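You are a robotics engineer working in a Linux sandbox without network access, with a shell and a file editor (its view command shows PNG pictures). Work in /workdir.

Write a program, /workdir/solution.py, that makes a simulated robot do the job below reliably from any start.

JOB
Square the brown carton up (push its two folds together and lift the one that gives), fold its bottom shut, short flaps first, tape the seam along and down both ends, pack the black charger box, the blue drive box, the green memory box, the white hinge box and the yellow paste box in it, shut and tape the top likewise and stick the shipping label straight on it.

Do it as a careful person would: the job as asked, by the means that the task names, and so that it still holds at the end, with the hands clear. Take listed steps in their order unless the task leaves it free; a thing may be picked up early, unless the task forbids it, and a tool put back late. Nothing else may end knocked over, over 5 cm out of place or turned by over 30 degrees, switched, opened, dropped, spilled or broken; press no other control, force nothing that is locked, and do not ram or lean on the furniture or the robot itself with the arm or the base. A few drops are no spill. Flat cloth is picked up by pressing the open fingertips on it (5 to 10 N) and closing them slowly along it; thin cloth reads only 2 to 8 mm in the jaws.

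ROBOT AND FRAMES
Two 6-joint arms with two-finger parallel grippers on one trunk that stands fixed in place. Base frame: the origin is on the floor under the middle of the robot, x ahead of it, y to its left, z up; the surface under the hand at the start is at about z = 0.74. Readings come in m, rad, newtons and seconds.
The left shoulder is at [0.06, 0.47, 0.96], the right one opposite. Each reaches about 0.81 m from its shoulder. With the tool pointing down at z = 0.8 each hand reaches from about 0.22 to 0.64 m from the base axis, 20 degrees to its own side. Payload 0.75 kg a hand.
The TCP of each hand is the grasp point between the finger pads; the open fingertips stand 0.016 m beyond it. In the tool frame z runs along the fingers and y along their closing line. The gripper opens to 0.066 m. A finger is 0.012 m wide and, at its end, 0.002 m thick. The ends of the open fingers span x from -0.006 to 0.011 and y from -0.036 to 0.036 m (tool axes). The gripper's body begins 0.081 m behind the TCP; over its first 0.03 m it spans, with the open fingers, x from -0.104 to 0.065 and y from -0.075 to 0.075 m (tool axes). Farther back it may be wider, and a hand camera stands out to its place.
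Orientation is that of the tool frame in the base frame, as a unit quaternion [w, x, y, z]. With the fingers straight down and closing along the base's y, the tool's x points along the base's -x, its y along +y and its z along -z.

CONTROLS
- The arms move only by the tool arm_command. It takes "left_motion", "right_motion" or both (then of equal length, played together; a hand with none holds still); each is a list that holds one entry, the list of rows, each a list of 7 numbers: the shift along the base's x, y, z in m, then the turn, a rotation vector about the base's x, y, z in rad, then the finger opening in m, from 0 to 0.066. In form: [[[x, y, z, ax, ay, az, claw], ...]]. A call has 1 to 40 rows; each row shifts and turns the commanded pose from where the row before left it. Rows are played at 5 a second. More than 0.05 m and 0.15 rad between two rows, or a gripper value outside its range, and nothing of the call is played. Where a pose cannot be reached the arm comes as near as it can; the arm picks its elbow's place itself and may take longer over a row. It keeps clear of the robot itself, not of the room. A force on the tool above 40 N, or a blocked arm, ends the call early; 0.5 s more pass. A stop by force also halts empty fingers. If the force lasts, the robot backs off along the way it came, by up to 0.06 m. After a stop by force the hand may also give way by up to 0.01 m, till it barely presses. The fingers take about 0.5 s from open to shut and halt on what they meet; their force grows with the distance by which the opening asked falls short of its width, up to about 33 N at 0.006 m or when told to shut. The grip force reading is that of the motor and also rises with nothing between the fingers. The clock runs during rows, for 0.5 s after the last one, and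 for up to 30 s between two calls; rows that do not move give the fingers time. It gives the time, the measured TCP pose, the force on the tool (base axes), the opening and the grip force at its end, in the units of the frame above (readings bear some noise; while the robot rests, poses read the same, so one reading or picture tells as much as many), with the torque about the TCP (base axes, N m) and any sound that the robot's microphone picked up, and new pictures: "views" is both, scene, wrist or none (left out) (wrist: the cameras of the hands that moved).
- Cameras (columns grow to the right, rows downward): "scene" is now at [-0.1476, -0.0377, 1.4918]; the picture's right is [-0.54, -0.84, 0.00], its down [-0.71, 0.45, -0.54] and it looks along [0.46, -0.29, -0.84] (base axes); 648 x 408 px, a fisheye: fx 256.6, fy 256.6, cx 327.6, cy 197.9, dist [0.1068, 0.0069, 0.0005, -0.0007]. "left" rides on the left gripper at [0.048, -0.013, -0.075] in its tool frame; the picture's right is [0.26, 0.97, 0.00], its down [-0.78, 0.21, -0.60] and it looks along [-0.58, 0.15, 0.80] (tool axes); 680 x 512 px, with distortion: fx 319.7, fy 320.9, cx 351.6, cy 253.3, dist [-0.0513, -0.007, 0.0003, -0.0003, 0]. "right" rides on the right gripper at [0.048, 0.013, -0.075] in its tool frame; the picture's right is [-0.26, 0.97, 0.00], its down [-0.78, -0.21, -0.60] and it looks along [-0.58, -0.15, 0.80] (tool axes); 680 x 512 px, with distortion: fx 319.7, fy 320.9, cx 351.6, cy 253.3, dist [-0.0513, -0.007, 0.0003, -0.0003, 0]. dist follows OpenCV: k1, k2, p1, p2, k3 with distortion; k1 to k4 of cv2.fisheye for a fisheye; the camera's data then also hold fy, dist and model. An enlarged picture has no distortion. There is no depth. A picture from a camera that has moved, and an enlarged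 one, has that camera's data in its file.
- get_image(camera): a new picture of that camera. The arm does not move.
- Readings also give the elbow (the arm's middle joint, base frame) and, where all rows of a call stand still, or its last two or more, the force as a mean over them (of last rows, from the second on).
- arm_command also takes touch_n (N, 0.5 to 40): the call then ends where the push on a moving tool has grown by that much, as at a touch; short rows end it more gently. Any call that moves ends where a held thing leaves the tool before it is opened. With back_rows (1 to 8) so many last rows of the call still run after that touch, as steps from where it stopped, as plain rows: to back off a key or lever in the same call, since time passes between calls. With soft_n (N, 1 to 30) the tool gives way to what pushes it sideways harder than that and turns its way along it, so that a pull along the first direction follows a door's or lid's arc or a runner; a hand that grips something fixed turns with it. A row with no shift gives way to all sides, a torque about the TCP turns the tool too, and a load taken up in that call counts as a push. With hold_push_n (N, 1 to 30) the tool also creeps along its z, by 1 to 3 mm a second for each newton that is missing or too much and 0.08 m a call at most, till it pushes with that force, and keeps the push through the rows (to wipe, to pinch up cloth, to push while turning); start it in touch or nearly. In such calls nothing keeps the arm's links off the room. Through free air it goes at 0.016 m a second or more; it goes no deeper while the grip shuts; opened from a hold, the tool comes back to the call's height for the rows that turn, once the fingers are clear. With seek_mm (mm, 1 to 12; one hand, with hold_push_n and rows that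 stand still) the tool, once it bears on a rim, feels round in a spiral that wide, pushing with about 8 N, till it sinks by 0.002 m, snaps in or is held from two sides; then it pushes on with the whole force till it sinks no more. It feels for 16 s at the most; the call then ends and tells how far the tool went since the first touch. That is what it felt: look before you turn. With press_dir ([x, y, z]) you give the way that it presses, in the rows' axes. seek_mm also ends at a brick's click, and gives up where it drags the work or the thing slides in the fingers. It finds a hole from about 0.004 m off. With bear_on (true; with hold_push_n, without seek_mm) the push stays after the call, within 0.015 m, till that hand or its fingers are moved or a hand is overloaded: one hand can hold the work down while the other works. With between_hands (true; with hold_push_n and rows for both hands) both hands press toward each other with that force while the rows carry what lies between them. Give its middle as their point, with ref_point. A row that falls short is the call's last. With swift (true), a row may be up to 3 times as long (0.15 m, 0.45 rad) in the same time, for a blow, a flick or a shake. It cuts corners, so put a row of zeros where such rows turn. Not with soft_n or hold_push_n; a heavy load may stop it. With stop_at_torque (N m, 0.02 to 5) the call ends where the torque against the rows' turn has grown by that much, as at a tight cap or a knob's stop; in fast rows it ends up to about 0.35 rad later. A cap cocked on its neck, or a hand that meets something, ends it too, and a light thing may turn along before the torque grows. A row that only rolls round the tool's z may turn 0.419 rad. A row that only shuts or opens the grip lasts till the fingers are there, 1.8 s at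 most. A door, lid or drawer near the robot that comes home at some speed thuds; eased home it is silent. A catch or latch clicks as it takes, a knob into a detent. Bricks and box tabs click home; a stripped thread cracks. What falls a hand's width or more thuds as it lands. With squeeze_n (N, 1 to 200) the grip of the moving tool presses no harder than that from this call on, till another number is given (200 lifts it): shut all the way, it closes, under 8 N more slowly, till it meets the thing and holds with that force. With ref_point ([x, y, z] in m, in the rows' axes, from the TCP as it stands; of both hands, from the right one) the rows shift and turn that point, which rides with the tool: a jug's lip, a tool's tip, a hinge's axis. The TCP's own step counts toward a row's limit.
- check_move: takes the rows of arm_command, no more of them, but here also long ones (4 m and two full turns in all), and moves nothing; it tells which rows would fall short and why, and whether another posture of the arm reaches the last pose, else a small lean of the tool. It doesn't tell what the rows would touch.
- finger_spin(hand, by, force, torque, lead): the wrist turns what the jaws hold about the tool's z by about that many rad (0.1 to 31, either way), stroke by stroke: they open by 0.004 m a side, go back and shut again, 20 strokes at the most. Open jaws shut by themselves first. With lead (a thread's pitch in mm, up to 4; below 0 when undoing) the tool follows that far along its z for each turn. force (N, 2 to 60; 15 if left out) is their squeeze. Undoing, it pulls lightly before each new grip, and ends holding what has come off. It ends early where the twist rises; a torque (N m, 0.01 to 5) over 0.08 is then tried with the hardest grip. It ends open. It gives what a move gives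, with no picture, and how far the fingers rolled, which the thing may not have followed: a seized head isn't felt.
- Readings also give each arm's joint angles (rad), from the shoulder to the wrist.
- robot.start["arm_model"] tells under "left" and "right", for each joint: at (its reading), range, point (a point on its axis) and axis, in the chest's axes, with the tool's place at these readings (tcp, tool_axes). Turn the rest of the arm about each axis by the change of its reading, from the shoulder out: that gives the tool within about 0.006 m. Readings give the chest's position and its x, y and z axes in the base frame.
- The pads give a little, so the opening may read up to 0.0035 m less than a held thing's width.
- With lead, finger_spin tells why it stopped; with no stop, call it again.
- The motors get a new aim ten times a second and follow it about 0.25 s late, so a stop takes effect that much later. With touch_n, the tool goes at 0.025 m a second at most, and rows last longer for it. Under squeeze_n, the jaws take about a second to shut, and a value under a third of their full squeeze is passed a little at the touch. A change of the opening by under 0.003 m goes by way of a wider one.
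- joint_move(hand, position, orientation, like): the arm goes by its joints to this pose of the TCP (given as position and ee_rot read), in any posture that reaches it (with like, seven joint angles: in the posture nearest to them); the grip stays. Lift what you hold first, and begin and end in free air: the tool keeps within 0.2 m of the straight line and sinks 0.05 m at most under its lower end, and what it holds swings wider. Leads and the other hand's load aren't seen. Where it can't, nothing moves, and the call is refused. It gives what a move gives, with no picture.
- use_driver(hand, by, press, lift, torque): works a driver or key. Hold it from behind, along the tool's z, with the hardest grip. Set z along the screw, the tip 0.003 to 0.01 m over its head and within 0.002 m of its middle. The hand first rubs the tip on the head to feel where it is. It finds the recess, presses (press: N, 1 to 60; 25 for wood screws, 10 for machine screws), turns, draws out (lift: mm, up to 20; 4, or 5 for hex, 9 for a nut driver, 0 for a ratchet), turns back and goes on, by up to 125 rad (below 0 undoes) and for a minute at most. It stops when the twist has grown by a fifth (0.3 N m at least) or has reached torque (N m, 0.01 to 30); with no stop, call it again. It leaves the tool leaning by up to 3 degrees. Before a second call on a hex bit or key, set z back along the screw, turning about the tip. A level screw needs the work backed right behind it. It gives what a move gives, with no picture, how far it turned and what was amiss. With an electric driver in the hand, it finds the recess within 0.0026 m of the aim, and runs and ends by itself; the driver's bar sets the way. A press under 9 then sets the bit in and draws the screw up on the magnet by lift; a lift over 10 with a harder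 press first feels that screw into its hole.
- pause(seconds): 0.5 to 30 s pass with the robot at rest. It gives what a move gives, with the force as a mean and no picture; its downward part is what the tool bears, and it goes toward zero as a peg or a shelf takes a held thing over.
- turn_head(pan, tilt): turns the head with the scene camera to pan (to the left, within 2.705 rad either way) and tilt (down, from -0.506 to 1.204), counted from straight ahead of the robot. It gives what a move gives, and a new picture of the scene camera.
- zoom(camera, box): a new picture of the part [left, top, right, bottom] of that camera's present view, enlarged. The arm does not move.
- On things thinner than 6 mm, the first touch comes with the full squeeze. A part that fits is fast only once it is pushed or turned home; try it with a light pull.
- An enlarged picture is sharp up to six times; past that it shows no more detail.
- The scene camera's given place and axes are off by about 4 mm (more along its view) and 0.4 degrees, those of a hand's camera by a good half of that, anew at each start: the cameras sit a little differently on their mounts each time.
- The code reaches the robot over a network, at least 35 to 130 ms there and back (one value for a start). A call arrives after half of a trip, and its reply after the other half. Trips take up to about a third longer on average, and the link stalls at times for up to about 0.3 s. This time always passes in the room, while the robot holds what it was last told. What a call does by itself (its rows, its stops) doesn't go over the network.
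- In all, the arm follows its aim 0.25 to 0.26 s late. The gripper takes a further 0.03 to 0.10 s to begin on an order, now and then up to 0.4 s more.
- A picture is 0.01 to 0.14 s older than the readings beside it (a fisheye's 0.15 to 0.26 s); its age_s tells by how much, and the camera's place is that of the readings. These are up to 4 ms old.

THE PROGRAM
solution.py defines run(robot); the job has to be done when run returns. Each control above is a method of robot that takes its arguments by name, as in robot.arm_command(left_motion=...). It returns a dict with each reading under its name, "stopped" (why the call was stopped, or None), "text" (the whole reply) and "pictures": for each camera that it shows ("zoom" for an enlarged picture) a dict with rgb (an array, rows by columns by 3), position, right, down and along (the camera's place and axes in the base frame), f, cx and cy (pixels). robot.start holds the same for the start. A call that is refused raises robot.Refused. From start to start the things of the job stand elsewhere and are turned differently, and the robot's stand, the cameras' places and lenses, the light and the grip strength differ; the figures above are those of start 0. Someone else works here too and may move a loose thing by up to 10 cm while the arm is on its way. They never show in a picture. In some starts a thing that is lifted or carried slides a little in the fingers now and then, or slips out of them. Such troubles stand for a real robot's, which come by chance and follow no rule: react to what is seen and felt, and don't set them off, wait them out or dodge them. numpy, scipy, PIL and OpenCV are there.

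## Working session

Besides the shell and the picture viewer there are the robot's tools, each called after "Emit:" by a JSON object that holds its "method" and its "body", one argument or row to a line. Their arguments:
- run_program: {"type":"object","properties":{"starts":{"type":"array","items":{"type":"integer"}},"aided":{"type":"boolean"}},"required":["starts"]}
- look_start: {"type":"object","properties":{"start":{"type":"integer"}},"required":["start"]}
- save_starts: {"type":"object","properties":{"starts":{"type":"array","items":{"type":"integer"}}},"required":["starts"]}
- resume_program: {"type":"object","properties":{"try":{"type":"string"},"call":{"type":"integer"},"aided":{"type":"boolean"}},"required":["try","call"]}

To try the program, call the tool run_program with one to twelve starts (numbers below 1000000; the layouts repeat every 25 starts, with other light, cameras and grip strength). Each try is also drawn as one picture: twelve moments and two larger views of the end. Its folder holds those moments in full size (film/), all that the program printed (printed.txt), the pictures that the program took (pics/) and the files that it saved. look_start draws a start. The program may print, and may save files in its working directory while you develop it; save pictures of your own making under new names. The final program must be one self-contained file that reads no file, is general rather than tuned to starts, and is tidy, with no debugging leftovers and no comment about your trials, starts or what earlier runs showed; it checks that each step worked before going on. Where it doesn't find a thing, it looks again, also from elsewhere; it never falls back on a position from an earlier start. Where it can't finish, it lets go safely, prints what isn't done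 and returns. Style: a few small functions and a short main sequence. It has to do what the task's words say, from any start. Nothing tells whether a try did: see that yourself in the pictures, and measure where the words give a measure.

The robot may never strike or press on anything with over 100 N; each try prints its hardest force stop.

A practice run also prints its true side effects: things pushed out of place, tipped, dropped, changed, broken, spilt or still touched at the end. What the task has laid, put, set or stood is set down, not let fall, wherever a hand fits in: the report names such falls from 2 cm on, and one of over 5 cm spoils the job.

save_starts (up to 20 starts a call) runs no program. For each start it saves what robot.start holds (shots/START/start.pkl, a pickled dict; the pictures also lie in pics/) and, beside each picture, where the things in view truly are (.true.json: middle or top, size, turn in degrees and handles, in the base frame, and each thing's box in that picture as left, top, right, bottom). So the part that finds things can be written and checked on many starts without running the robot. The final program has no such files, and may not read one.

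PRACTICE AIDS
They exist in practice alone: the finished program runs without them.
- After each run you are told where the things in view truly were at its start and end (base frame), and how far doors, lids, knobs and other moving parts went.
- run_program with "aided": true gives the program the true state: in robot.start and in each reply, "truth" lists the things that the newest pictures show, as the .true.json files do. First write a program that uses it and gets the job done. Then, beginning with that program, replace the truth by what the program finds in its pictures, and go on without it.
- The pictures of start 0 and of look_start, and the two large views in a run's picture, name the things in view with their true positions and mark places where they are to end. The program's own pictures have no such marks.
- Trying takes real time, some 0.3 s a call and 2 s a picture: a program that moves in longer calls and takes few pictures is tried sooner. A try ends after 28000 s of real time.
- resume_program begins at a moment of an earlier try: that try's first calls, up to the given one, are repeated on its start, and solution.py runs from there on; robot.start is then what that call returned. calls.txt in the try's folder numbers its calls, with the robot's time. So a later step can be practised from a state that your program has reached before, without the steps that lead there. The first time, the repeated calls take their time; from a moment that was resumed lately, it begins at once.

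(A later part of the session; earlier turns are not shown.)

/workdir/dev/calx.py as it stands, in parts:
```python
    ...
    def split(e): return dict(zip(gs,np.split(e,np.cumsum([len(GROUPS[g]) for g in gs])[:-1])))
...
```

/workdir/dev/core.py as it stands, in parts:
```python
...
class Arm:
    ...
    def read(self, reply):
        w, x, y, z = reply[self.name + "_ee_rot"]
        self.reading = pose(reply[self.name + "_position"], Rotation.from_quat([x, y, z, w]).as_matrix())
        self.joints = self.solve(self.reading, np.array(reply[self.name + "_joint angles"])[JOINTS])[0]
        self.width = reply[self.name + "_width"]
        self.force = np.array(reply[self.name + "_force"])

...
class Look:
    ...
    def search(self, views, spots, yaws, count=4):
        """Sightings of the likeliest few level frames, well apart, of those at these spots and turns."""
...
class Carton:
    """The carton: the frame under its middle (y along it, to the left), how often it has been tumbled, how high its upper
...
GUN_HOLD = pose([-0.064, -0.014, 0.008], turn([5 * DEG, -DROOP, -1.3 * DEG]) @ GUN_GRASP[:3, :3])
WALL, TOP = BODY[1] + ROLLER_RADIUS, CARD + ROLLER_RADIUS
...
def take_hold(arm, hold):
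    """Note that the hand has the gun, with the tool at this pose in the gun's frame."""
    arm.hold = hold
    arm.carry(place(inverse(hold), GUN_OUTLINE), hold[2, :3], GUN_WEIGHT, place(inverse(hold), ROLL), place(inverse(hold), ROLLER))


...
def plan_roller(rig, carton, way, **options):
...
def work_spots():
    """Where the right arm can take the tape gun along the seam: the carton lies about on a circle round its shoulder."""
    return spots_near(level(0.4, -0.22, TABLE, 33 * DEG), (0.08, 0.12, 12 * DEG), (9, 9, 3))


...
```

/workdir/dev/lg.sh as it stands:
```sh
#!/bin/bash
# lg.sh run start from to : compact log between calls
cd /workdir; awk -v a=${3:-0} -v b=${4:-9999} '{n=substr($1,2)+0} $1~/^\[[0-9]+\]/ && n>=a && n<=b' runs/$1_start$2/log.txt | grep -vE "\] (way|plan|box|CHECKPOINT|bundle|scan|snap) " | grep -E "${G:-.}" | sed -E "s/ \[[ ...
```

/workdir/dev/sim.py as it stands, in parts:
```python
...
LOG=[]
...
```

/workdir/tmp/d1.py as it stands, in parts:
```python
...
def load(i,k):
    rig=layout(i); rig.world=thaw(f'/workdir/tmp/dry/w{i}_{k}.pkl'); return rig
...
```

View /workdir/tmp/a.png

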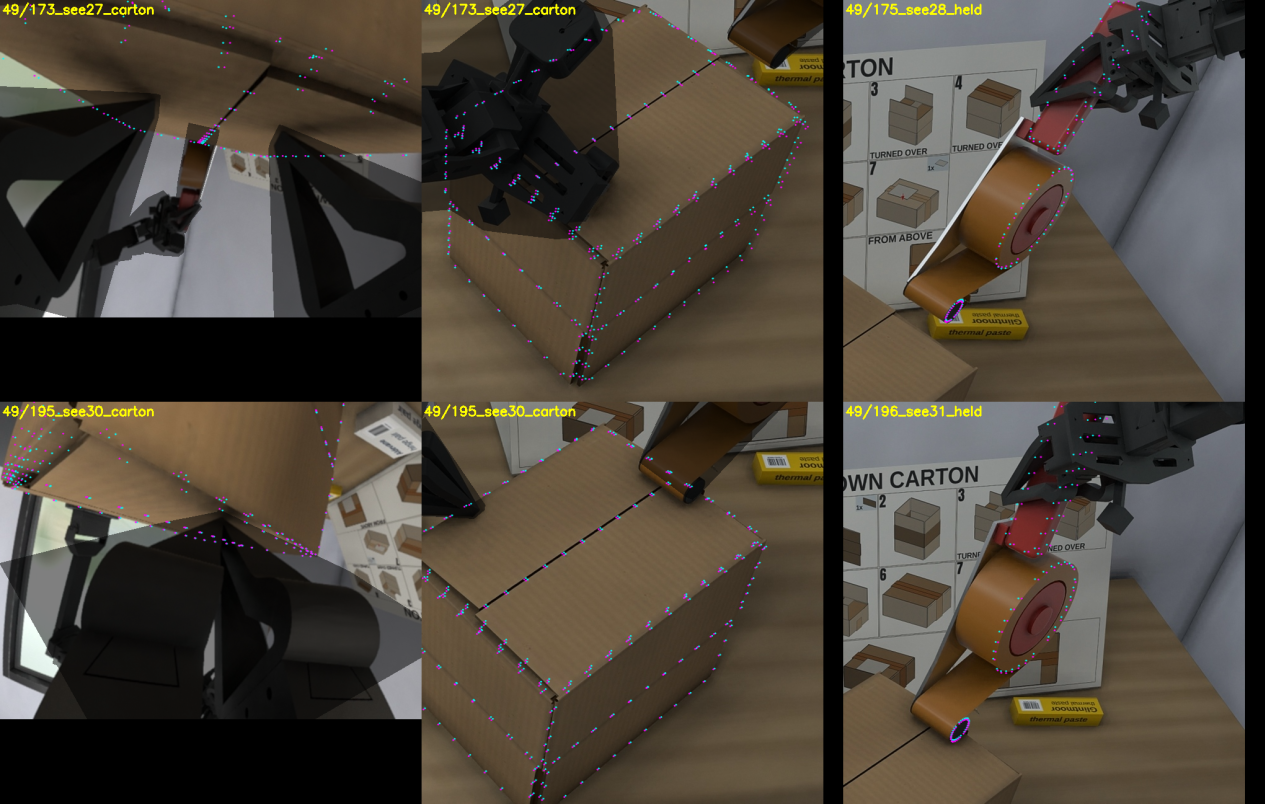

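```bash
cd /workdir; cat > tmp/f4.py <<'EOF'
import re,glob,sys,numpy as np
for d in sorted(glob.glob('/workdir/runs/%s_start*'%sys.argv[1])):
    L=open(d+'/log.txt').read().split('\n')
    for end in [k for k,l in enumerate(L) if '] laid' in l]:
        held=[k for k in range(end) if 'SEE held' in L[k]][-1]
        out=[]
        for k in range(held,end):
            m=re.search(r'ROLL want \[([^\]]*)\] got \[([^\]]*)\] w(\S+) T(\S+)(.*)',L[k])
            if m:
                w,g=[np.array(m.group(j).split(),float) for j in (1,2)]
                F=re.search(r'R p.*F\[([^\]]*)\]',[l for l in L[:k] if ' R p[' in l][-1]).group(1).split()
                out.append('%d,%d w%s T%s%s'%(g[1]-w[1],g[2]-w[2],m.group(3),m.group(4),'*'*m.group(5).count('rip')))
        print(d.split('t')[-1],L[end].split()[0],re.search(r'moved \S+ \S+ \S+ (\S+)',L[held]).group(1),' | '.join(out[:-1]))
EOF
python3 tmp/f4.py 071
```

```text
30 [197] 6.6 2,-3 w19.6 T0.68* | -5,-3 w20.6 T0.85 | -5,-1 w20.3 T0.21
30 [490] 7.1 1,-2 w19.4 T0.40 | -2,-3 w20.0 T0.86* | -4,-3 w21.0 T0.21
32 [157] 7.1 1,-2 w19.0 T0.64 | -8,-2 w19.0 T0.90 | -15,-2 w19.0 T0.85 | -16,-2 w19.0 T0.98 | -31,4 w19.0 T0.46 | -35,6 w19.0 T0.34 | -4,-1 w18.7 T0.22
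32 [477] 1.6 0,-1 w19.0 T0.51 | 1,-4 w19.0 T1.32* | -5,1 w18.5 T0.23*
33 [183] 3.2 3,-3 w19.0 T0.62 | 5,-5 w19.2 T1.36* | -6,-1 w18.8 T0.26*
33 [751] 2.0 -2,0 w20.1 T0.40 | -6,-2 w19.5 T0.92 | -6,-2 w19.4 T1.20* | -4,-1 w19.4 T0.21
36 [311] 4.2 1,0 w20.5 T0.38 | -5,-3 w20.6 T0.95 | -6,-1 w20.9 T1.11* | -5,0 w20.0 T0.21*
37 [173] 8.8 3,-3 w19.3 T0.85 | 0,-3 w20.5 T1.19* | -5,1 w18.9 T0.23
37 [489] 7.8 -1,-1 w19.2 T0.58 | -3,-3 w19.6 T1.07* | -6,-1 w18.8 T0.24
39 [167] 4.8 1,-2 w18.7 T0.55 | -10,-3 w20.6 T0.85* | -5,-1 w20.6 T0.27
39 [480] 4.7 -1,-2 w18.9 T0.51 | -5,-2 w20.1 T0.97* | -6,-1 w20.5 T0.21
44 [186] 4.7 -2,-1 w19.2 T0.35 | -4,-4 w19.3 T1.02* | -4,-3 w19.3 T0.25
45 [155] 6.9 2,-2 w19.1 T0.61 | -2,-2 w20.1 T0.97* | -5,0 w19.3 T0.22
45 [452] 3.9 1,-1 w19.0 T0.54 | -3,-2 w20.2 T1.05* | -7,0 w19.3 T0.27
46 [289] 6.8 -2,0 w19.0 T0.35 | -2,-4 w18.9 T1.09* | -5,-3 w18.9 T0.24*
47 [176] 2.8 -2,-1 w18.9 T0.33 | 0,-5 w19.0 T1.18* | -5,-1 w19.0 T0.25*
48 [166] 4.4 -2,0 w18.9 T0.35 | -3,-3 w18.7 T1.16* | -5,-1 w18.7 T0.25*
49 [207] 4.9 -1,-1 w19.2 T0.35 | -2,-4 w19.0 T1.21* | -7,-2 w19.1 T0.28*
49 [506] 1.8 0,-2 w20.6 T0.47 | -7,-1 w20.7 T0.94* | -5,0 w19.9 T0.24
```

```bash
cd /workdir/tmp; cat d1.py | head -30; cat > t2.py <<'EOF'
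from d1 import *
import collections
def way(l1,l2):
    return [(-0.19,-0.02,l1-8,0,0),(-0.155,-0.036,l1,0,0),(-WALL,-0.036,l1,6,0),(-WALL,0.002,l1,6,2),(-WALL,0.018,l1-2,3,2),(-0.133,0.028,32,1,1),(-0.104,0.026,18,1,0),(-0.104,TOP,13,1,-7),(-0.055,TOP,10,1,-7),
      (0,TOP,0,1,-7),(0.116,TOP,-25,1,-7),(0.124,TOP+.003,-45,1,0),(0.143,0.012,l2+6,1,0),(WALL,-0.014,l2,-6.5,0),(WALL,-0.046,l2,-6.5,-1),(0.147,-0.056,-46,0,-1),(0.17,-0.052,-28,1,0),(0.185,0.06,-28,0,0)]
spots=work_spots()[:120:3]
for i in map(int,sys.argv[1:]):
  for tumbles in (1,3):
    rig=load(i,14); take_hold(rig.right,GUN_HOLD)
    for l1,l2 in ((38,-60),(48,-60),(56,-60),(38,-70),(38,-78)):
        S=[];W=collections.Counter()
        for s in spots:
            p=plan_roller(rig,Carton(s,tumbles),way(l1,l2)); S.append(p.score)
            if p.score<.2: W[LOG[-1][5].split('@')[0]+('A' if int(LOG[-1][5].split('@')[-1][:-1].replace('othe','0'))<50 else 'B')]+=1
        print(i,tumbles,l1,l2,(np.array(S)>.2).sum(),'/',len(S),dict(W.most_common(4)),flush=True)
EOF
(timeout 550 python3 t2.py 5 > o1.txt 2>&1 &) ; timeout 550 python3 t2.py 22; sleep 3; cat o1.txt
```

```text
import sys; sys.path.insert(0,'/workdir/dev')
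import sim
from sim import *
def load(i,k):
    rig=layout(i); rig.world=thaw(f'/workdir/tmp/dry/w{i}_{k}.pkl'); return rig
def picture(rig,label='',S=330):
    g=lattice([.15,-.8,.755],[.85,.65,.755],(int(.7*S),int(1.45*S),1)); im=np.full((int(.7*S),int(1.45*S),3),235,np.uint8)
    C={'carton':(170,120,70),'blue':(40,60,220),'green':(30,160,50),'black':(0,0,0),'white':(255,255,255),'yellow':(230,210,0),'tape':(220,30,30),'label':(120,120,120),'clutter':(190,190,210),'wall':(150,200,220),'trunk':(90,90,90)}
    for n,s in rig.world.items():
        if n.split()[0] in C: im[(s.distance(g)<=0.001).reshape(im.shape[:2])]=C[n.split()[0]]
    for a in rig.arms: im[(np.abs(reach(a,g)-.6)<.002).reshape(im.shape[:2])]=(200,0,200)
    im[(np.abs(inside_zone(rig,g))<.002).reshape(im.shape[:2])]=(0,150,150)
    im=im[::-1,::-1].copy(); cv2.putText(im,label,(3,14),0,.5,(0,0,0),1); return im
def tally():
    c=collections.Counter((a[1].split('.')[0].replace('plan_',''),a[2][0],a[5].split('@')[0]) for a in LOG if a[0]=='plan' and a[3]<.15); LOG.clear(); return c.most_common(7)
def sheet(ims,cols=2):
    ims=ims+[0*ims[0]]*(-len(ims)%cols); cv2.imwrite('/workdir/tmp/a.png',np.vstack([np.hstack(ims[k:k+cols]) for k in range(0,len(ims),cols)])[...,::-1])
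if __name__=='__main__':
    sheet([picture(load(*map(int,a.split('_'))),a) for a in sys.argv[1:]])
5 1 38 -60 18 / 40 {'reachB': 14, 'link/wallA': 5, 'reachA': 3}Traceback (most recent call last):
  File "/workdir/tmp/t2.py", line 9, in <module>
    rig=load(i,14); take_hold(rig.right,GUN_HOLD)
  File "/workdir/tmp/d1.py", line 5, in load
    rig=layout(i); rig.world=thaw(f'/workdir/tmp/dry/w{i}_{k}.pkl'); return rig
                             ~~~~^^^^^^^^^^^^^^^^^^^^^^^^^^^^^^^^^^
  File "core", line 2354, in thaw
FileNotFoundError: [Errno 2] No such file or directory: '/workdir/tmp/dry/w22_14.pkl'
```

```bash
cd /workdir/tmp; sleep 20; cat o1.txt; ls dry | grep _14 | tr '\n' ' '; timeout 500 python3 t2.py 0
```

```text
5 1 38 -60 18 / 40 {'reachB': 14, 'link/wallA': 5, 'reachA': 3}
5 1 48 -60 12 / 40 {'reachB': 13, 'link/wallA': 11, 'reachA': 4}
5 1 56 -60 7 / 40 {'link/wallA': 14, 'reachB': 12, 'reachA': 7}
5 1 38 -70 14 / 40 {'reachB': 18, 'link/wallA': 5, 'reachA': 3}
5 1 38 -78 14 / 40 {'reachB': 18, 'link/wallA': 5, 'reachA': 3}
5 3 38 -60 24 / 40 {'reachB': 7, 'link/wallA': 5, 'q2B': 2, 'reachA': 2}
5 3 48 -60 17 / 40 {'link/wallA': 11, 'reachB': 7, 'reachA': 3, 'q2B': 2}
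5 3 56 -60 13 / 40 {'link/wallA': 17, 'reachB': 5, 'reachA': 4, 'q2B': 1}
5 3 38 -70 0 / 40 {'body/trunkB': 20, 'reachB': 11, 'q2B': 4, 'link/wallA': 4}
5 3 38 -78 0 / 40 {'body/trunkB': 19, 'reachB': 12, 'q2B': 5, 'link/wallA': 3}
w0_14.pkl w10_14.pkl w11_14.pkl w12_14.pkl w13_14.pkl w14_14.pkl w15_14.pkl w16_14.pkl w17_14.pkl w18_14.pkl w1_14.pkl w20_14.pkl w21_14.pkl w24_14.pkl w2_14.pkl w3_14.pkl w4_14.pkl w5_14.pkl w6_14.pkl w7_14.pkl w8_14.pkl w9_14.pkl 0 1 38 -60 23 / 40 {'reachB': 14, 'reachA': 3}
0 1 48 -60 22 / 40 {'reachB': 14, 'reachA': 4}
0 1 56 -60 19 / 40 {'reachB': 13, 'reachA': 8}
0 1 38 -70 19 / 40 {'reachB': 18, 'reachA': 3}
0 1 38 -78 19 / 40 {'reachB': 18, 'reachA': 3}
0 3 38 -60 29 / 40 {'reachB': 7, 'q2B': 2, 'reachA': 2}
0 3 48 -60 28 / 40 {'reachB': 7, 'reachA': 3, 'q2B': 2}
0 3 56 -60 27 / 40 {'reachB': 7, 'reachA': 4, 'q2B': 2}
0 3 38 -70 3 / 40 {'body/trunkB': 21, 'reachB': 11, 'q2B': 4, 'reachA': 1}
0 3 38 -78 0 / 40 {'body/trunkB': 20, 'reachB': 12, 'q2B': 7, 'reachA': 1}
```

```bash
cd /workdir; python3 - <<'EOF'
import re,glob
for d in sorted(glob.glob('runs/071_start*')):
    L=open(d+'/log.txt').read().split('\n'); end=[k for k,l in enumerate(L) if '] laid' in l][0]
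    c=[l for l in L[:end] if 'SEE carton' in l][-3:]
    print(d[-2:],[ (re.findall(r"'[fb]tf': (\S+?)[,}]",l),re.search(r'err (\S+ \S+ \S+)',l).group(1)) for l in c])
EOF
G='TROUBLE|ROLL|plan_roller|reach' W=200 dev/lg.sh 071 36 225 262 | tail -22;  G='TROUBLE|reach' W=260 dev/lg.sh 071 46 170 245
```

```text
30 [([], '-1 3 0'), ([], '-1 1 0'), (['-0.2'], '0 -1 0')]
32 [([], '-3 3 0'), ([], '-3 2 0'), (['0.7'], '-3 1 0')]
33 [([], '3 2 0'), ([], '1 0 0'), (['-0.1'], '3 0 0')]
36 [([], '3 0 0'), ([], '1 -2 0'), (['0.6'], '3 -0 0')]
37 [([], '1 1 0'), ([], '-2 -0 0'), (['-0.2'], '1 -2 0')]
39 [([], '-2 4 0'), ([], '-1 0 0'), (['0.1'], '-1 0 0')]
44 [([], '-0 4 0'), ([], '-1 1 0'), (['0.7'], '3 1 0')]
45 [([], '1 0 0'), ([], '-3 -1 0'), (['0.4'], '-1 -2 0')]
46 [([], '5 1 0'), ([], '1 1 0'), (['0.2'], '3 0 0')]
47 [([], '-2 6 0'), ([], '-3 7 0'), ([], '-1 1 0')]
48 [([], '1 2 0'), ([], '2 -2 0'), (['0.6'], '2 1 0')]
49 [([], '1 1 0'), ([], '-2 -1 0'), (['0.5'], '-1 2 0')]
[231] ROLL want [3. -40. 20.] got [3. -42. 20.] w19.6 T.08 
[232] ROLL want [3. -43. 15.] got [1. -41. 12.] w19.6 T.32 
[233] ROLL want [3. -43. 15.] got [1. -41. 10.] w19.6 T.30 
[234] ROLL want [3. -44. 15.] got [-. -39. 10.] w19.6 T.42 
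[235] ROLL want [3. -45. 15.] got [1. -40. 10.] w19.6 T.49 
[236] ROLL want [3. -46. 15.] got [. -40. 9.] w19.6 T.55 
[237] t596 R p[.424 -.226 1.144] e[73 -109 2] F[2 0 5] w19.6 right hand out of reach, approached as far as the arm can: row 15 (row 15: joint 4, 6 at its end (1 is at the shoulder); short by .011 m an
[245] t610 R p[.425 -.228 1.255] e[-2 0 16] F[-2 -1 -6] w19.6 right hand out of reach, approached as far as the arm can: row 1 (row 1: joint 4, 6 at its end (1 is at the shoulder); short by .009 m and
[246] TROUBLE a move was cut short (out of reach)
[260] TROUBLE a move was cut short (out of reach)
[179] TROUBLE a move was cut short (out of reach)
[224] t528 R p[.433 -.247 1.14 ] e[82 -132 0] F[1 0 5] w19.9 right hand out of reach, approached as far as the arm can: row 11 (row 11: joint 4 at its end (1 is at the shoulder); short by .006 m and .017 rad)
[230] t536 R p[.434 -.247 1.183] e[2 -1 -59] F[1 -1 -6] w19.9 right hand out of reach, approached as far as the arm can: row 4 (row 4: the arm cant take that pose from this posture; short by .016 m and .017 rad)
[241] TROUBLE a move was cut short (out of reach)
```

```bash
cd /workdir; awk '{n=substr($1,2)+0} n>=207 && n<=248' runs/071_start36/log.txt | grep -E 'plan_roller|ROLL|SEE held|reach|sync|TROUBLE| R p.*\[[-0-9. ]{20,}\]' | sed -E "s/plan_roller.<locals>.<lambda>//; s/ +/ /g; s/\[ /[/g" | cut -c1-210 | tail -42; grep -E 'room' runs/071_start36/log.txt | head -8 | tr '\n' ' '
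```

```text
[221] t560 R p[0.521 -0.369 1.125] e[0 2 -15] r2.1 F[2 0 -5] w19.6 
[221] ROLL want [3. -109. 14.] got [-4. -106. 1.] w19.6 T0.01 
[221] plan right 1.0 {}
[222] t561 R p[0.52 -0.369 1.124] e[-1 2 -16] r2.5 F[1 0 -4] w19.6 
[222] ROLL want [3. -110. 14.] got [-6. -107. -1.] w19.6 T0.04 
[222] plan right 1.0 {}
[223] t562 R p[0.52 -0.367 1.123] e[-1 3 -17] r2.7 F[4 0 -2] w19.6 
[223] ROLL want [3. -112. 13.] got [-6. -108. -2.] w19.6 T0.11 
[223] plan right 1.0 {}
[224] t566 R p[0.494 -0.319 1.139] e[4 1 -9] r1.0 F[0 0 -6] w19.6 [0.2 -0.1 1.7 0.4 0.8 -0.3] 
[224] ROLL want [3. -55. 20.] got [4. -55. 12.] w19.6 T-0.04 
[225] plan right 1.0 {}
[230] SEE held h 0.20 0.48 moved -91 -71 54 38.6 err 7 -7 -7 4.7
[230] plan right 0.7489 {}
[231] t587 R p[0.479 -0.309 1.145] e[1 -2 -1] r0.2 F[0 -1 -1] w19.6 
[231] ROLL want [3. -40. 20.] got [3. -42. 20.] w19.6 T0.08 
[231] plan right 1.0 {}
[232] t588 R p[0.477 -0.306 1.138] e[-1 1 -4] r0.5 F[0 -1 0] w19.6 
[232] ROLL want [3. -43. 15.] got [1. -41. 12.] w19.6 T0.32 
[232] plan right 1.0 {}
[233] t589 R p[0.477 -0.306 1.136] e[-1 1 -6] r0.6 F[0 -1 1] w19.6 
[233] ROLL want [3. -43. 15.] got [1. -41. 10.] w19.6 T0.30 
[233] plan right 1.0 {}
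[234] t590 R p[0.476 -0.304 1.136] e[-2 3 -6] r1.1 F[0 0 2] w19.6 
[234] ROLL want [3. -44. 15.] got [-0. -39. 10.] w19.6 T0.42 
[234] plan right 1.0 {}
[235] t592 R p[0.476 -0.304 1.136] e[-2 3 -6] r0.9 F[0 0 3] w19.6 
[235] ROLL want [3. -45. 15.] got [1. -40. 10.] w19.6 T0.49 
[235] plan right 1.0 {}
[236] t592 R p[0.477 -0.304 1.136] e[-1 3 -6] r1.1 F[1 0 4] w19.6 
[236] ROLL want [3. -46. 15.] got [0. -40. 9.] w19.6 T0.55 
[236] plan right -8.0007 {}
[237] t596 R p[0.424 -0.226 1.144] e[73 -109 2] r19.2 F[2 0 5] w19.6 [0.6 -0.4 2.3 3.1 0.2 -3.1] right hand out of reach, approached as far as the arm can: row 15 (row 15: joint 4, 6 at its end (1 is at the sho
[238] t597 L p[0.425 -0.084 0.944] e[8 5 -2] r1.5 F[2 0 20] w0.4 [0.8 0.8 1. 1. 0.9 0.1] R p[0.424 -0.226 1.145] e[0 0 1] r0.2 F[0 -1 -2] w19.6 [0.6 -0.4 2.3 3.1 0.2 -3.1] 
[239] t598 L p[0.426 -0.083 0.948] e[1 1 4] r0.3 F[-3 4 3] w0.4 [0.8 0.8 1. 1. 0.9 0.1] R p[0.424 -0.226 1.145] e[0 0 1] r0.2 F[0 0 -2] w19.6 [0.6 -0.4 2.3 3.1 0.2 -3.1] 
[240] t599 L p[0.426 -0.083 0.948] e[1 1 4] r0.3 F[-3 4 2] w0.4 [0.8 0.8 1. 1. 0.9 0.1] R p[0.424 -0.226 1.145] e[0 0 0] r0.1 F[0 0 -3] w19.6 [0.6 -0.4 2.3 3.1 0.2 -3.1] 
[243] t605 R p[0.426 -0.228 1.256] e[2 -3 11] r3.8 F[1 -1 -7] w19.6 
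[245] t610 R p[0.425 -0.228 1.255] e[-2 0 16] r6.3 F[-2 -1 -6] w19.6 right hand out of reach, approached as far as the arm can: row 1 (row 1: joint 4, 6 at its end (1 is at the shoulder); short by 0.009 m and 0
[246] t610 L p[0.346 0.499 1.114] e[1 -2 -1] r0.2 F[4 1 2] w65.5 [-0.1 -0.3 1.8 -0. 1.5 -0.1] R p[0.425 -0.228 1.255] e[0 0 0] r0.5 F[1 1 -4] w19.6 [0.6 -0.4 2. 3. -0.1 -3. ] 
[246] TROUBLE a move was cut short (out of reach)
[247] t611 L p[0.346 0.499 1.114] e[1 -2 -1] r0.2 F[3 1 1] w65.5 [-0.1 -0.3 1.8 -0. 1.5 -0.1] R p[0.425 -0.228 1.257] e[1 0 2] r0.4 F[1 0 -2] w19.6 [0.6 -0.4 2. 3. -0.1 -3. ] 
[248] t614 R p[0.425 -0.228 1.351] e[1 0 -4] r1.0 F[-2 -2 -8] w19.6 
[43] room 0.2955 [72] room 0.2725 [112] room 0.3948 [135] room 0.4171 [331] room 0.2881 [355] room 0.3181 
```

```bash
cd /workdir; awk '{n=substr($1,2)+0} n>=120 && n<=182' runs/071_start46/log.txt | grep -E 'plan_roller|SEE held|reach|TROUBLE|room|STEP|snap step' | sed -E "s/plan_roller.<locals>.<lambda>//; s/ +/ /g; s/\[ /[/g" | cut -c1-250 | tail -32; grep -E 'room' runs/071_start46/log.txt | head -8 | tr '\n' ' '; for s in 47 33 39 36 37 48 46 45 44 49 30 32; do echo $s $(grep -E 'snap step0[13]' runs/071_start$s/log.txt | sed -E 's/.*\(\[([^]]*)\], ([-0-9.]+).*/\1 \2;/') $(grep room runs/071_start$s/log.txt | awk '{print $3}' | head -4); done
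```

```text
[125] plan right 0.8778 {}
[134] SEE held h 0.01 0.19 moved -39 -43 6 16.2 err 47 44 -53 27.4
[134] plan right 1.0 {}
[135] plan right 1.0 {}
[136] plan right 1.0 {}
[137] plan right 1.0 {}
[138] plan right 1.0 {}
[139] plan right 1.0 {}
[140] plan right 1.0 {}
[142] SEE held h -0.01 0.16 moved -50 -49 14 20.8 err 26 49 -37 21.1
[142] plan right 1.0 {}
[143] plan right 1.0 {}
[144] plan right 1.0 {}
[145] plan right 1.0 {}
[146] plan right 1.0 {}
[147] plan right 1.0 {}
[148] plan right 1.0 {}
[150] plan right 1.0 {}
[155] SEE held h 0.18 0.46 moved -86 -70 53 36.8 err 14 -6 -13 7.5
[155] plan right -1.0268 {}
[156] plan right 0.8081 {}
[157] plan right 0.8538 {}
[158] plan right 0.8538 {}
[159] plan right 0.8537 {}
[160] plan right 0.8537 {}
[161] plan right -8.022 {}
[162] t387 R p[0.447 -0.271 1.137] e[98 -156 -3] r25.9 F[4 0 5] w19.6 [0.5 -0.3 2.3 3.1 0.2 -3. ] right hand out of reach, approached as far as the arm can: row 7 (row 7: joint 4 at its end (1 is at the shoulder); short by 0.005 m and 0.0 rad)
[168] t394 R p[0.449 -0.275 1.207] e[2 -4 -31] r1.3 F[-1 -1 -8] w19.6 right hand out of reach, approached as far as the arm can: row 6 (row 6: the arm can't take that pose from this posture; short by 0.016 m and 0.017 rad)
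[179] TROUBLE a move was cut short (out of reach)
[43] room 0.4186 [61] room 0.4601 [308] room 0.4218 [330] room 0.348 47 0.321, -0.273, 0.881 -57.0; 0.323, -0.27, 0.881 -57.0; 0.2892 0.3921 0.5492 0.4102
33 0.28, -0.27, 0.881 -57.0; 0.284, -0.268, 0.881 -57.0; 0.0894 0.2498 0.4314 0.2119
39 0.321, -0.241, 0.881 -58.0; 0.323, -0.236, 0.881 -57.0; 0.3478 0.1784 0.4092 0.262
36 0.32, -0.274, 0.881 -57.0; 0.325, -0.272, 0.881 -56.0; 0.2955 0.2725 0.3948 0.4171
37 0.334, -0.256, 0.881 -46.0; 0.331, -0.253, 0.881 -46.0; 0.7024 0.2319 0.2509 0.2314
48 0.321, -0.27, 0.881 -57.0; 0.323, -0.268, 0.881 -57.0; 0.2535 0.4211 0.3515 0.345
46 0.318, -0.271, 0.881 -56.0; 0.324, -0.269, 0.881 -57.0; 0.4186 0.4601 0.4218 0.348
45 0.321, -0.27, 0.881 -56.0; 0.325, -0.267, 0.881 -56.0; 0.3469 0.4391 0.4274 0.324
44 0.321, -0.271, 0.881 -57.0; 0.322, -0.268, 0.881 -56.0; 0.3936 0.4227 0.6765 0.2905
49 0.32, -0.276, 0.881 -57.0; 0.322, -0.275, 0.881 -56.0; 0.1448 0 the 0.3232
30 0.319, -0.272, 0.881 -57.0; 0.32, -0.269, 0.881 -57.0; 0.3048 0.2367 0.6535 0.2886
32 0.321, -0.269, 0.881 -58.0; 0.323, -0.263, 0.881 -57.0; 0.3861 0.4846 0.1063 0.2753
```

```bash
cd /workdir; ls; wc -l src/*; cat src/70_tape*
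```

```text
dev
pics
runs
shots
solution.py
src
start0
tmp
   237 src/10_geometry.py
   444 src/20_robot.py
   138 src/30_calibrate.py
    88 src/35_seeing.py
   157 src/40_things.py
   218 src/50_finding.py
   315 src/60_carton.py
   293 src/65_pack.py
   233 src/70_tape.py
   120 src/75_label.py
    89 src/90_main.py
  2332 total


# ---------------------------------------------------------------- taping

# The tool's pose on the lying gun's handle, and how far the gun then droops till its handle rests on the gripper.
GUN_GRASP = fingertips([-0.062, -0.015, 0.002], aim(-Z, -Y))
DROOP = 42 * DEG
GUN_HOLD = pose([-0.064, -0.014, 0.008], turn([5 * DEG, -DROOP, -1.3 * DEG]) @ GUN_GRASP[:3, :3])
WALL, TOP = BODY[1] + ROLLER_RADIUS, CARD + ROLLER_RADIUS
# The roller's way in the lid's frame: y, z, the gun's lean in degrees, and its push along y and z in newtons.
# Each stroke has the way to where the roller lands, and the way that it rolls from there.
UP_THE_END = ([(-0.19, -0.02, 30, 0, 0), (-0.155, -0.036, 38, 0, 0), (-WALL, -0.036, 38, 1, 0)],
              [(-WALL, -0.036, 38, 6, 0), (-WALL, 0.002, 38, 6, 2), (-WALL, 0.018, 36, 3, 2)])
ONTO_THE_TOP = ([(-0.133, 0.028, 32, 1, 1), (-0.104, 0.026, 18, 1, 0)],
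                [(-0.104, TOP, 13, 1, -7), (-0.055, TOP, 10, 1, -7), (-0.055, TOP + 0.004, 10, 0, 0)])
ALONG = ([(-0.04, TOP + 0.004, 8, 0, 0)],
         [(-0.04, TOP, 8, 1, -7), (0.0, TOP, 0, 1, -7), (0.06, TOP, -22, 1, -7), (0.116, TOP, -45, 1, -7),
          (0.124, TOP + 0.003, -50, 1, 0), (0.143, 0.012, -56, 1, 0), (0.145, -0.012, -60, 0, 0)])
DOWN_THE_END = ([(WALL, -0.014, -60, -1, 0)],
                [(WALL, -0.014, -60, -6.5, 0), (WALL, -0.046, -60, -6.5, -1), (0.143, -0.044, -57, 0, 0)])
CUT = [(0.147, -0.056, -46, 0, -1), (0.17, -0.052, -28, 1, 0), (0.185, 0.06, -28, 0, 0)]
STROKES = [stop for stroke in (UP_THE_END, ONTO_THE_TOP, ALONG, DOWN_THE_END) for part in stroke for stop in part] + CUT
# How far the gun turns between the pads per N m that pries them.
PRYING = 3 * DEG


def gun_pose(lid, y, z, lean):
    """The gun's frame with its roller over the seam, a little beyond its line as the gun slips only toward the robot."""
    return lid @ pose([0.003, y, z], turn(lean * DEG * X) @ np.c_[-Z, -Y, -X]) @ pose(-ROLLER)


def take_hold(arm, hold):
    """Note that the hand has the gun, with the tool at this pose in the gun's frame."""
    arm.hold = hold
    arm.carry(place(inverse(hold), GUN_OUTLINE), hold[2, :3], GUN_WEIGHT, place(inverse(hold), ROLL), place(inverse(hold), ROLLER))


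def plan_gun_grasp(rig):
    grasp = rig.world["tape gun"].frame @ GUN_GRASP
    run = lambda twist: [shifted(grasp, up * Z) @ level(0, 0, 0, twist * DEG) for up in (0.1, 0, 0.22)]
    return rig.plan(rig.right, run, 0.045, touch=("tape gun", "table"), twist=(0, 4, -4, 8, -8))


def take_gun(rig):
    """The gun belongs where it is taken from, unless it came to lie there by slipping out."""
    locate(rig, "tape gun")
    arm, gun, plans = rig.right, rig.world["tape gun"], approach(rig, "tape gun", [plan_gun_grasp(rig)])
    rig.play(plans, np.s_[1:2], speed=0.1, rest=2, gently=True)
    rig.grip(arm, 0)
    if abs(arm.width - 0.02) > 0.006:
        raise Failed("the tape gun's handle is not between the fingers")
    take_hold(arm, GUN_HOLD)
    if gun.returned and not gun.at_home:
        gun.home = gun.frame
    rig.gun, gun.returned = rig.world.pop("tape gun"), False
    rig.play(plans, np.s_[2:], speed=0.1, rest=3)


def plan_gun_return(rig, home):
    """The gun's head is set on the table, which turns it level between the fingers."""
    arm, foot = rig.right, ROLLER * [1, 0, 0] + 0.01 * X
    grips = np.linspace(GUN_HOLD[:3, 3], GUN_GRASP[:3, 3] + 0.002 * Z, 7) + (arm.hold - GUN_HOLD)[:3, 3] * [1, 1, 0]

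    def run(twist, aside):
        lowered = [home @ level(0, aside, 0, twist * DEG) @ pose(foot + turn(droop * Y) @ (grip - foot), GUN_GRASP[:3, :3])
                   for droop, grip in zip(np.linspace(DROOP, 0, 7), grips)]
        return [shifted(lowered[0], 0.06 * Z)] + lowered

    arm.carried, outline = arm.carried[:0], arm.carried
    with rig.supposing({"tape gun": None}):
        plan = rig.plan(arm, run, 0.022, touch=("table",), twist=(0, 5, -5, 10, -10, 15, -15), aside=(0, -0.012))
    arm.carried = outline
    return plan


def put_gun_back(rig):
    """Lay the gun where it belongs, and see that it lies there."""
    arm, gun = rig.right, rig.gun
    if not len(arm.carried):
        take_gun(rig)
    if arm.holds:
        plan = plan_gun_return(rig, gun.home)
        rig.enter(plan)
        with contextlib.suppress(Failed):
            rig.play([plan], np.s_[1:], speed=0.06, rest=2)
    lose(rig, arm, "tape gun", gun, arm.hold if arm.pose[2, 3] > TABLE + 0.05 else GUN_GRASP)
    rig.grip(arm, 0.045)
    rig.move({arm: [shifted(arm.goal, 0.12 * Z)]})
    park(rig, *rig.arms)
    locate(rig, "tape gun")
    gun.returned = gun.at_home
    if not gun.returned:
        raise Failed("the tape gun does not lie where it belongs")


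def plan_over(rig, arm, carton, run, opening, **options):
    """A plan for work on the shut carton with the gun off the table."""
    with rig.supposing({"carton": carton.but(flaps=CARD), "tape gun": None}):
        return rig.plan(arm, run, opening, touch=("carton",), **options)


def plan_roller(rig, carton, way, **options):
    def aim_for(y, z, lean, *push):
        gun, push = gun_pose(carton.lid, y, z, lean), carton.lid[:3, :3] @ [0, *push]
        tool = gun @ rig.right.hold
        roller, roll = place(gun, [ROLLER, ROLL]) - tool[:3, 3]
        prying = (np.cross(roller, push) + np.cross(roll, GUN_WEIGHT * Z)) @ gun[:3, 2]
        return Aim(turned(tool, PRYING * prying * gun[:3, 2], tool[:3, 3]), None, push)

    return plan_over(rig, rig.right, carton, lambda: [aim_for(*stop) for stop in way], 0.022, beside=parked(rig.left), **options)


def plan_hold_shut(rig, carton, beside):
    """The left hand's open fingers come down on both long flaps."""
    lid = carton.lid

    def run(tilt, along):
        at = lambda up, force: Aim(lid @ fingertips([0, along, up], slanted(tilt, -Y, X)), None, -force * Z)
        return [at(0.085, 0), at(0.05, 0), at(0.03, 6), at(0.005, 20), at(0.005, 0), at(0.06, 0)]

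    return plan_over(rig, rig.left, carton, run, OPEN, beside=beside, tilt=(45, 38, 52), along=(0.06, 0.08))


def plan_hold_down(rig, carton, beside):
    """The left hand's shut fingers bear on the far flap, beside the gun's way."""
    lid = carton.lid

    def run(tilt, swing, across, along, roll):
        toward = heading((swing - 90) * DEG)
        axes = slanted(tilt, toward, np.cross(Z, toward)) @ turn(roll * DEG * Z)
        at = lambda up, force: Aim(lid @ fingertips([across, along, up], axes), None, -force * Z)
        return [at(0.05, 0), at(0.006, 0), at(0.005, 24), at(0.005, 0), at(0.05, 0)]

    return plan_over(rig, rig.left, carton, run, 0.0, beside=beside, tilt=(45, 35, 55), swing=(-30, -15, -45, -60, 0),
                     across=(0.055, 0.065, 0.075), along=(0.06, 0.08, 0.1), roll=(0, 90, -90))


def plan_taping(rig, carton):
    roller = plan_roller(rig, carton, STROKES)
    yield roller
    yield plan_hold_shut(rig, carton, roller._replace(postures=roller.postures[:15]))
    yield plan_hold_down(rig, carton, roller._replace(postures=roller.postures[14:]))


def plan_closing(rig, carton):
    """All that the arms do to shut and tape the upper flaps."""
    with rig.supposing({"carton": carton}):
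        grasp = plan_gun_grasp(rig)
    yield grasp
    yield from plan_long_flaps(rig, carton)
    yield from plan_short_flaps(rig, carton)
    take_hold(rig.right, GUN_HOLD)
    plans = list(plan_taping(rig, carton))
    with rig.supposing({"carton": carton.but(flaps=CARD)}):
        plans.append(plan_gun_return(rig, rig.world["tape gun"].frame))
    rig.right.carry()
    yield from plans


def roll(rig, carton, way, speed):
    """Take the roller along a way, and tell what was heard."""
    rig.heard = ""
    rig.play([plan_roller(rig, carton, way, onward=True)], np.s_[:], speed=speed, spin=0.4)
    probe(rig, carton)
    return rig.heard


def lay_tape(rig, carton, stroke):
    """Press till the tape is heard to take, and roll on; tell whether it ran off the roll unbroken."""
    approach, way = stroke
    find_hold(rig)
    heard = roll(rig, carton, approach, 0.06)
    harder = lambda share: [(y, z, lean, share * along, share * up) for y, z, lean, along, up in way]
    for share in (0.9, 1.15, 1.4, 1.7, 2):
        heard += roll(rig, carton, harder(share)[:1], 0.03)
        if "rip" in heard:
            break
    rolled = roll(rig, carton, harder(share + 0.15), 0.04)
    return "rip" in heard and "rip" in rolled and "snap" not in heard + rolled


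def tape_shows(rig, carton):
    views = [rig.survey(carton.corners)]
    for arm in rig.arms:
        wall = place(carton.lid, [0, arm.side * BODY[1], -0.01])
        square = wrap(bearing(-arm.side * carton.lid[:3, 1]) - bearing(wall - arm.shoulder)) / DEG
        plan = plan_lookout(rig, arm, wall, square + np.array([0, -20, 20, -40, 40]))
        if sound([plan]):
            views.append(glance(rig, plan))
    keep("tape", dict(carton=carton, views=[pack_view(v) for v in views]))


def brace(rig, carton, sideways):
    """Let the left hand, as it bears on the carton, push along it against the roller."""
    rig.move({rig.left: [Aim(push=rig.left.push * Z + sideways * carton.lid[:3, 1])]})


def lay_strip(rig, carton):
    """Roll one strip up the right end wall, along the seam and down the left end wall, and cut it."""
    first, shut, _ = plan_taping(rig, carton)
    first, shut = approach(rig, "carton", [first, shut], close=False)
    rig.play([shut], np.s_[1:4], speed=0.05, rest=2)
    carton.flaps = CARD
    locate(rig, "carton")
    brace(rig, carton, -3)
    laid = [lay_tape(rig, carton, stroke) for stroke in (UP_THE_END, ONTO_THE_TOP)]
    rig.play([shut], np.s_[4:], speed=0.1)
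    down = plan_hold_down(rig, carton, plan_roller(rig, carton, STROKES[11:], onward=True))
    rig.enter(down)
    rig.play([down], np.s_[1:3], speed=0.05)
    locate(rig, "carton")
    laid.append(lay_tape(rig, carton, ALONG))
    brace(rig, carton, 4)
    laid.append(lay_tape(rig, carton, DOWN_THE_END))
    brace(rig, carton, 0)
    roll(rig, carton, CUT, 0.07)
    note("laid", laid)
    rig.play([down], np.s_[3:], speed=0.1)


def tape_seam(rig, carton):
    try:
        take_gun(rig)
        locate(rig, "carton")
        lay_strip(rig, carton)
    except Failed:
        back_off(rig)
        raise
    finally:
        if "tape gun" not in rig.world:
            persist(rig, put_gun_back)
    locate(rig, "carton")
    tape_shows(rig, carton)
```

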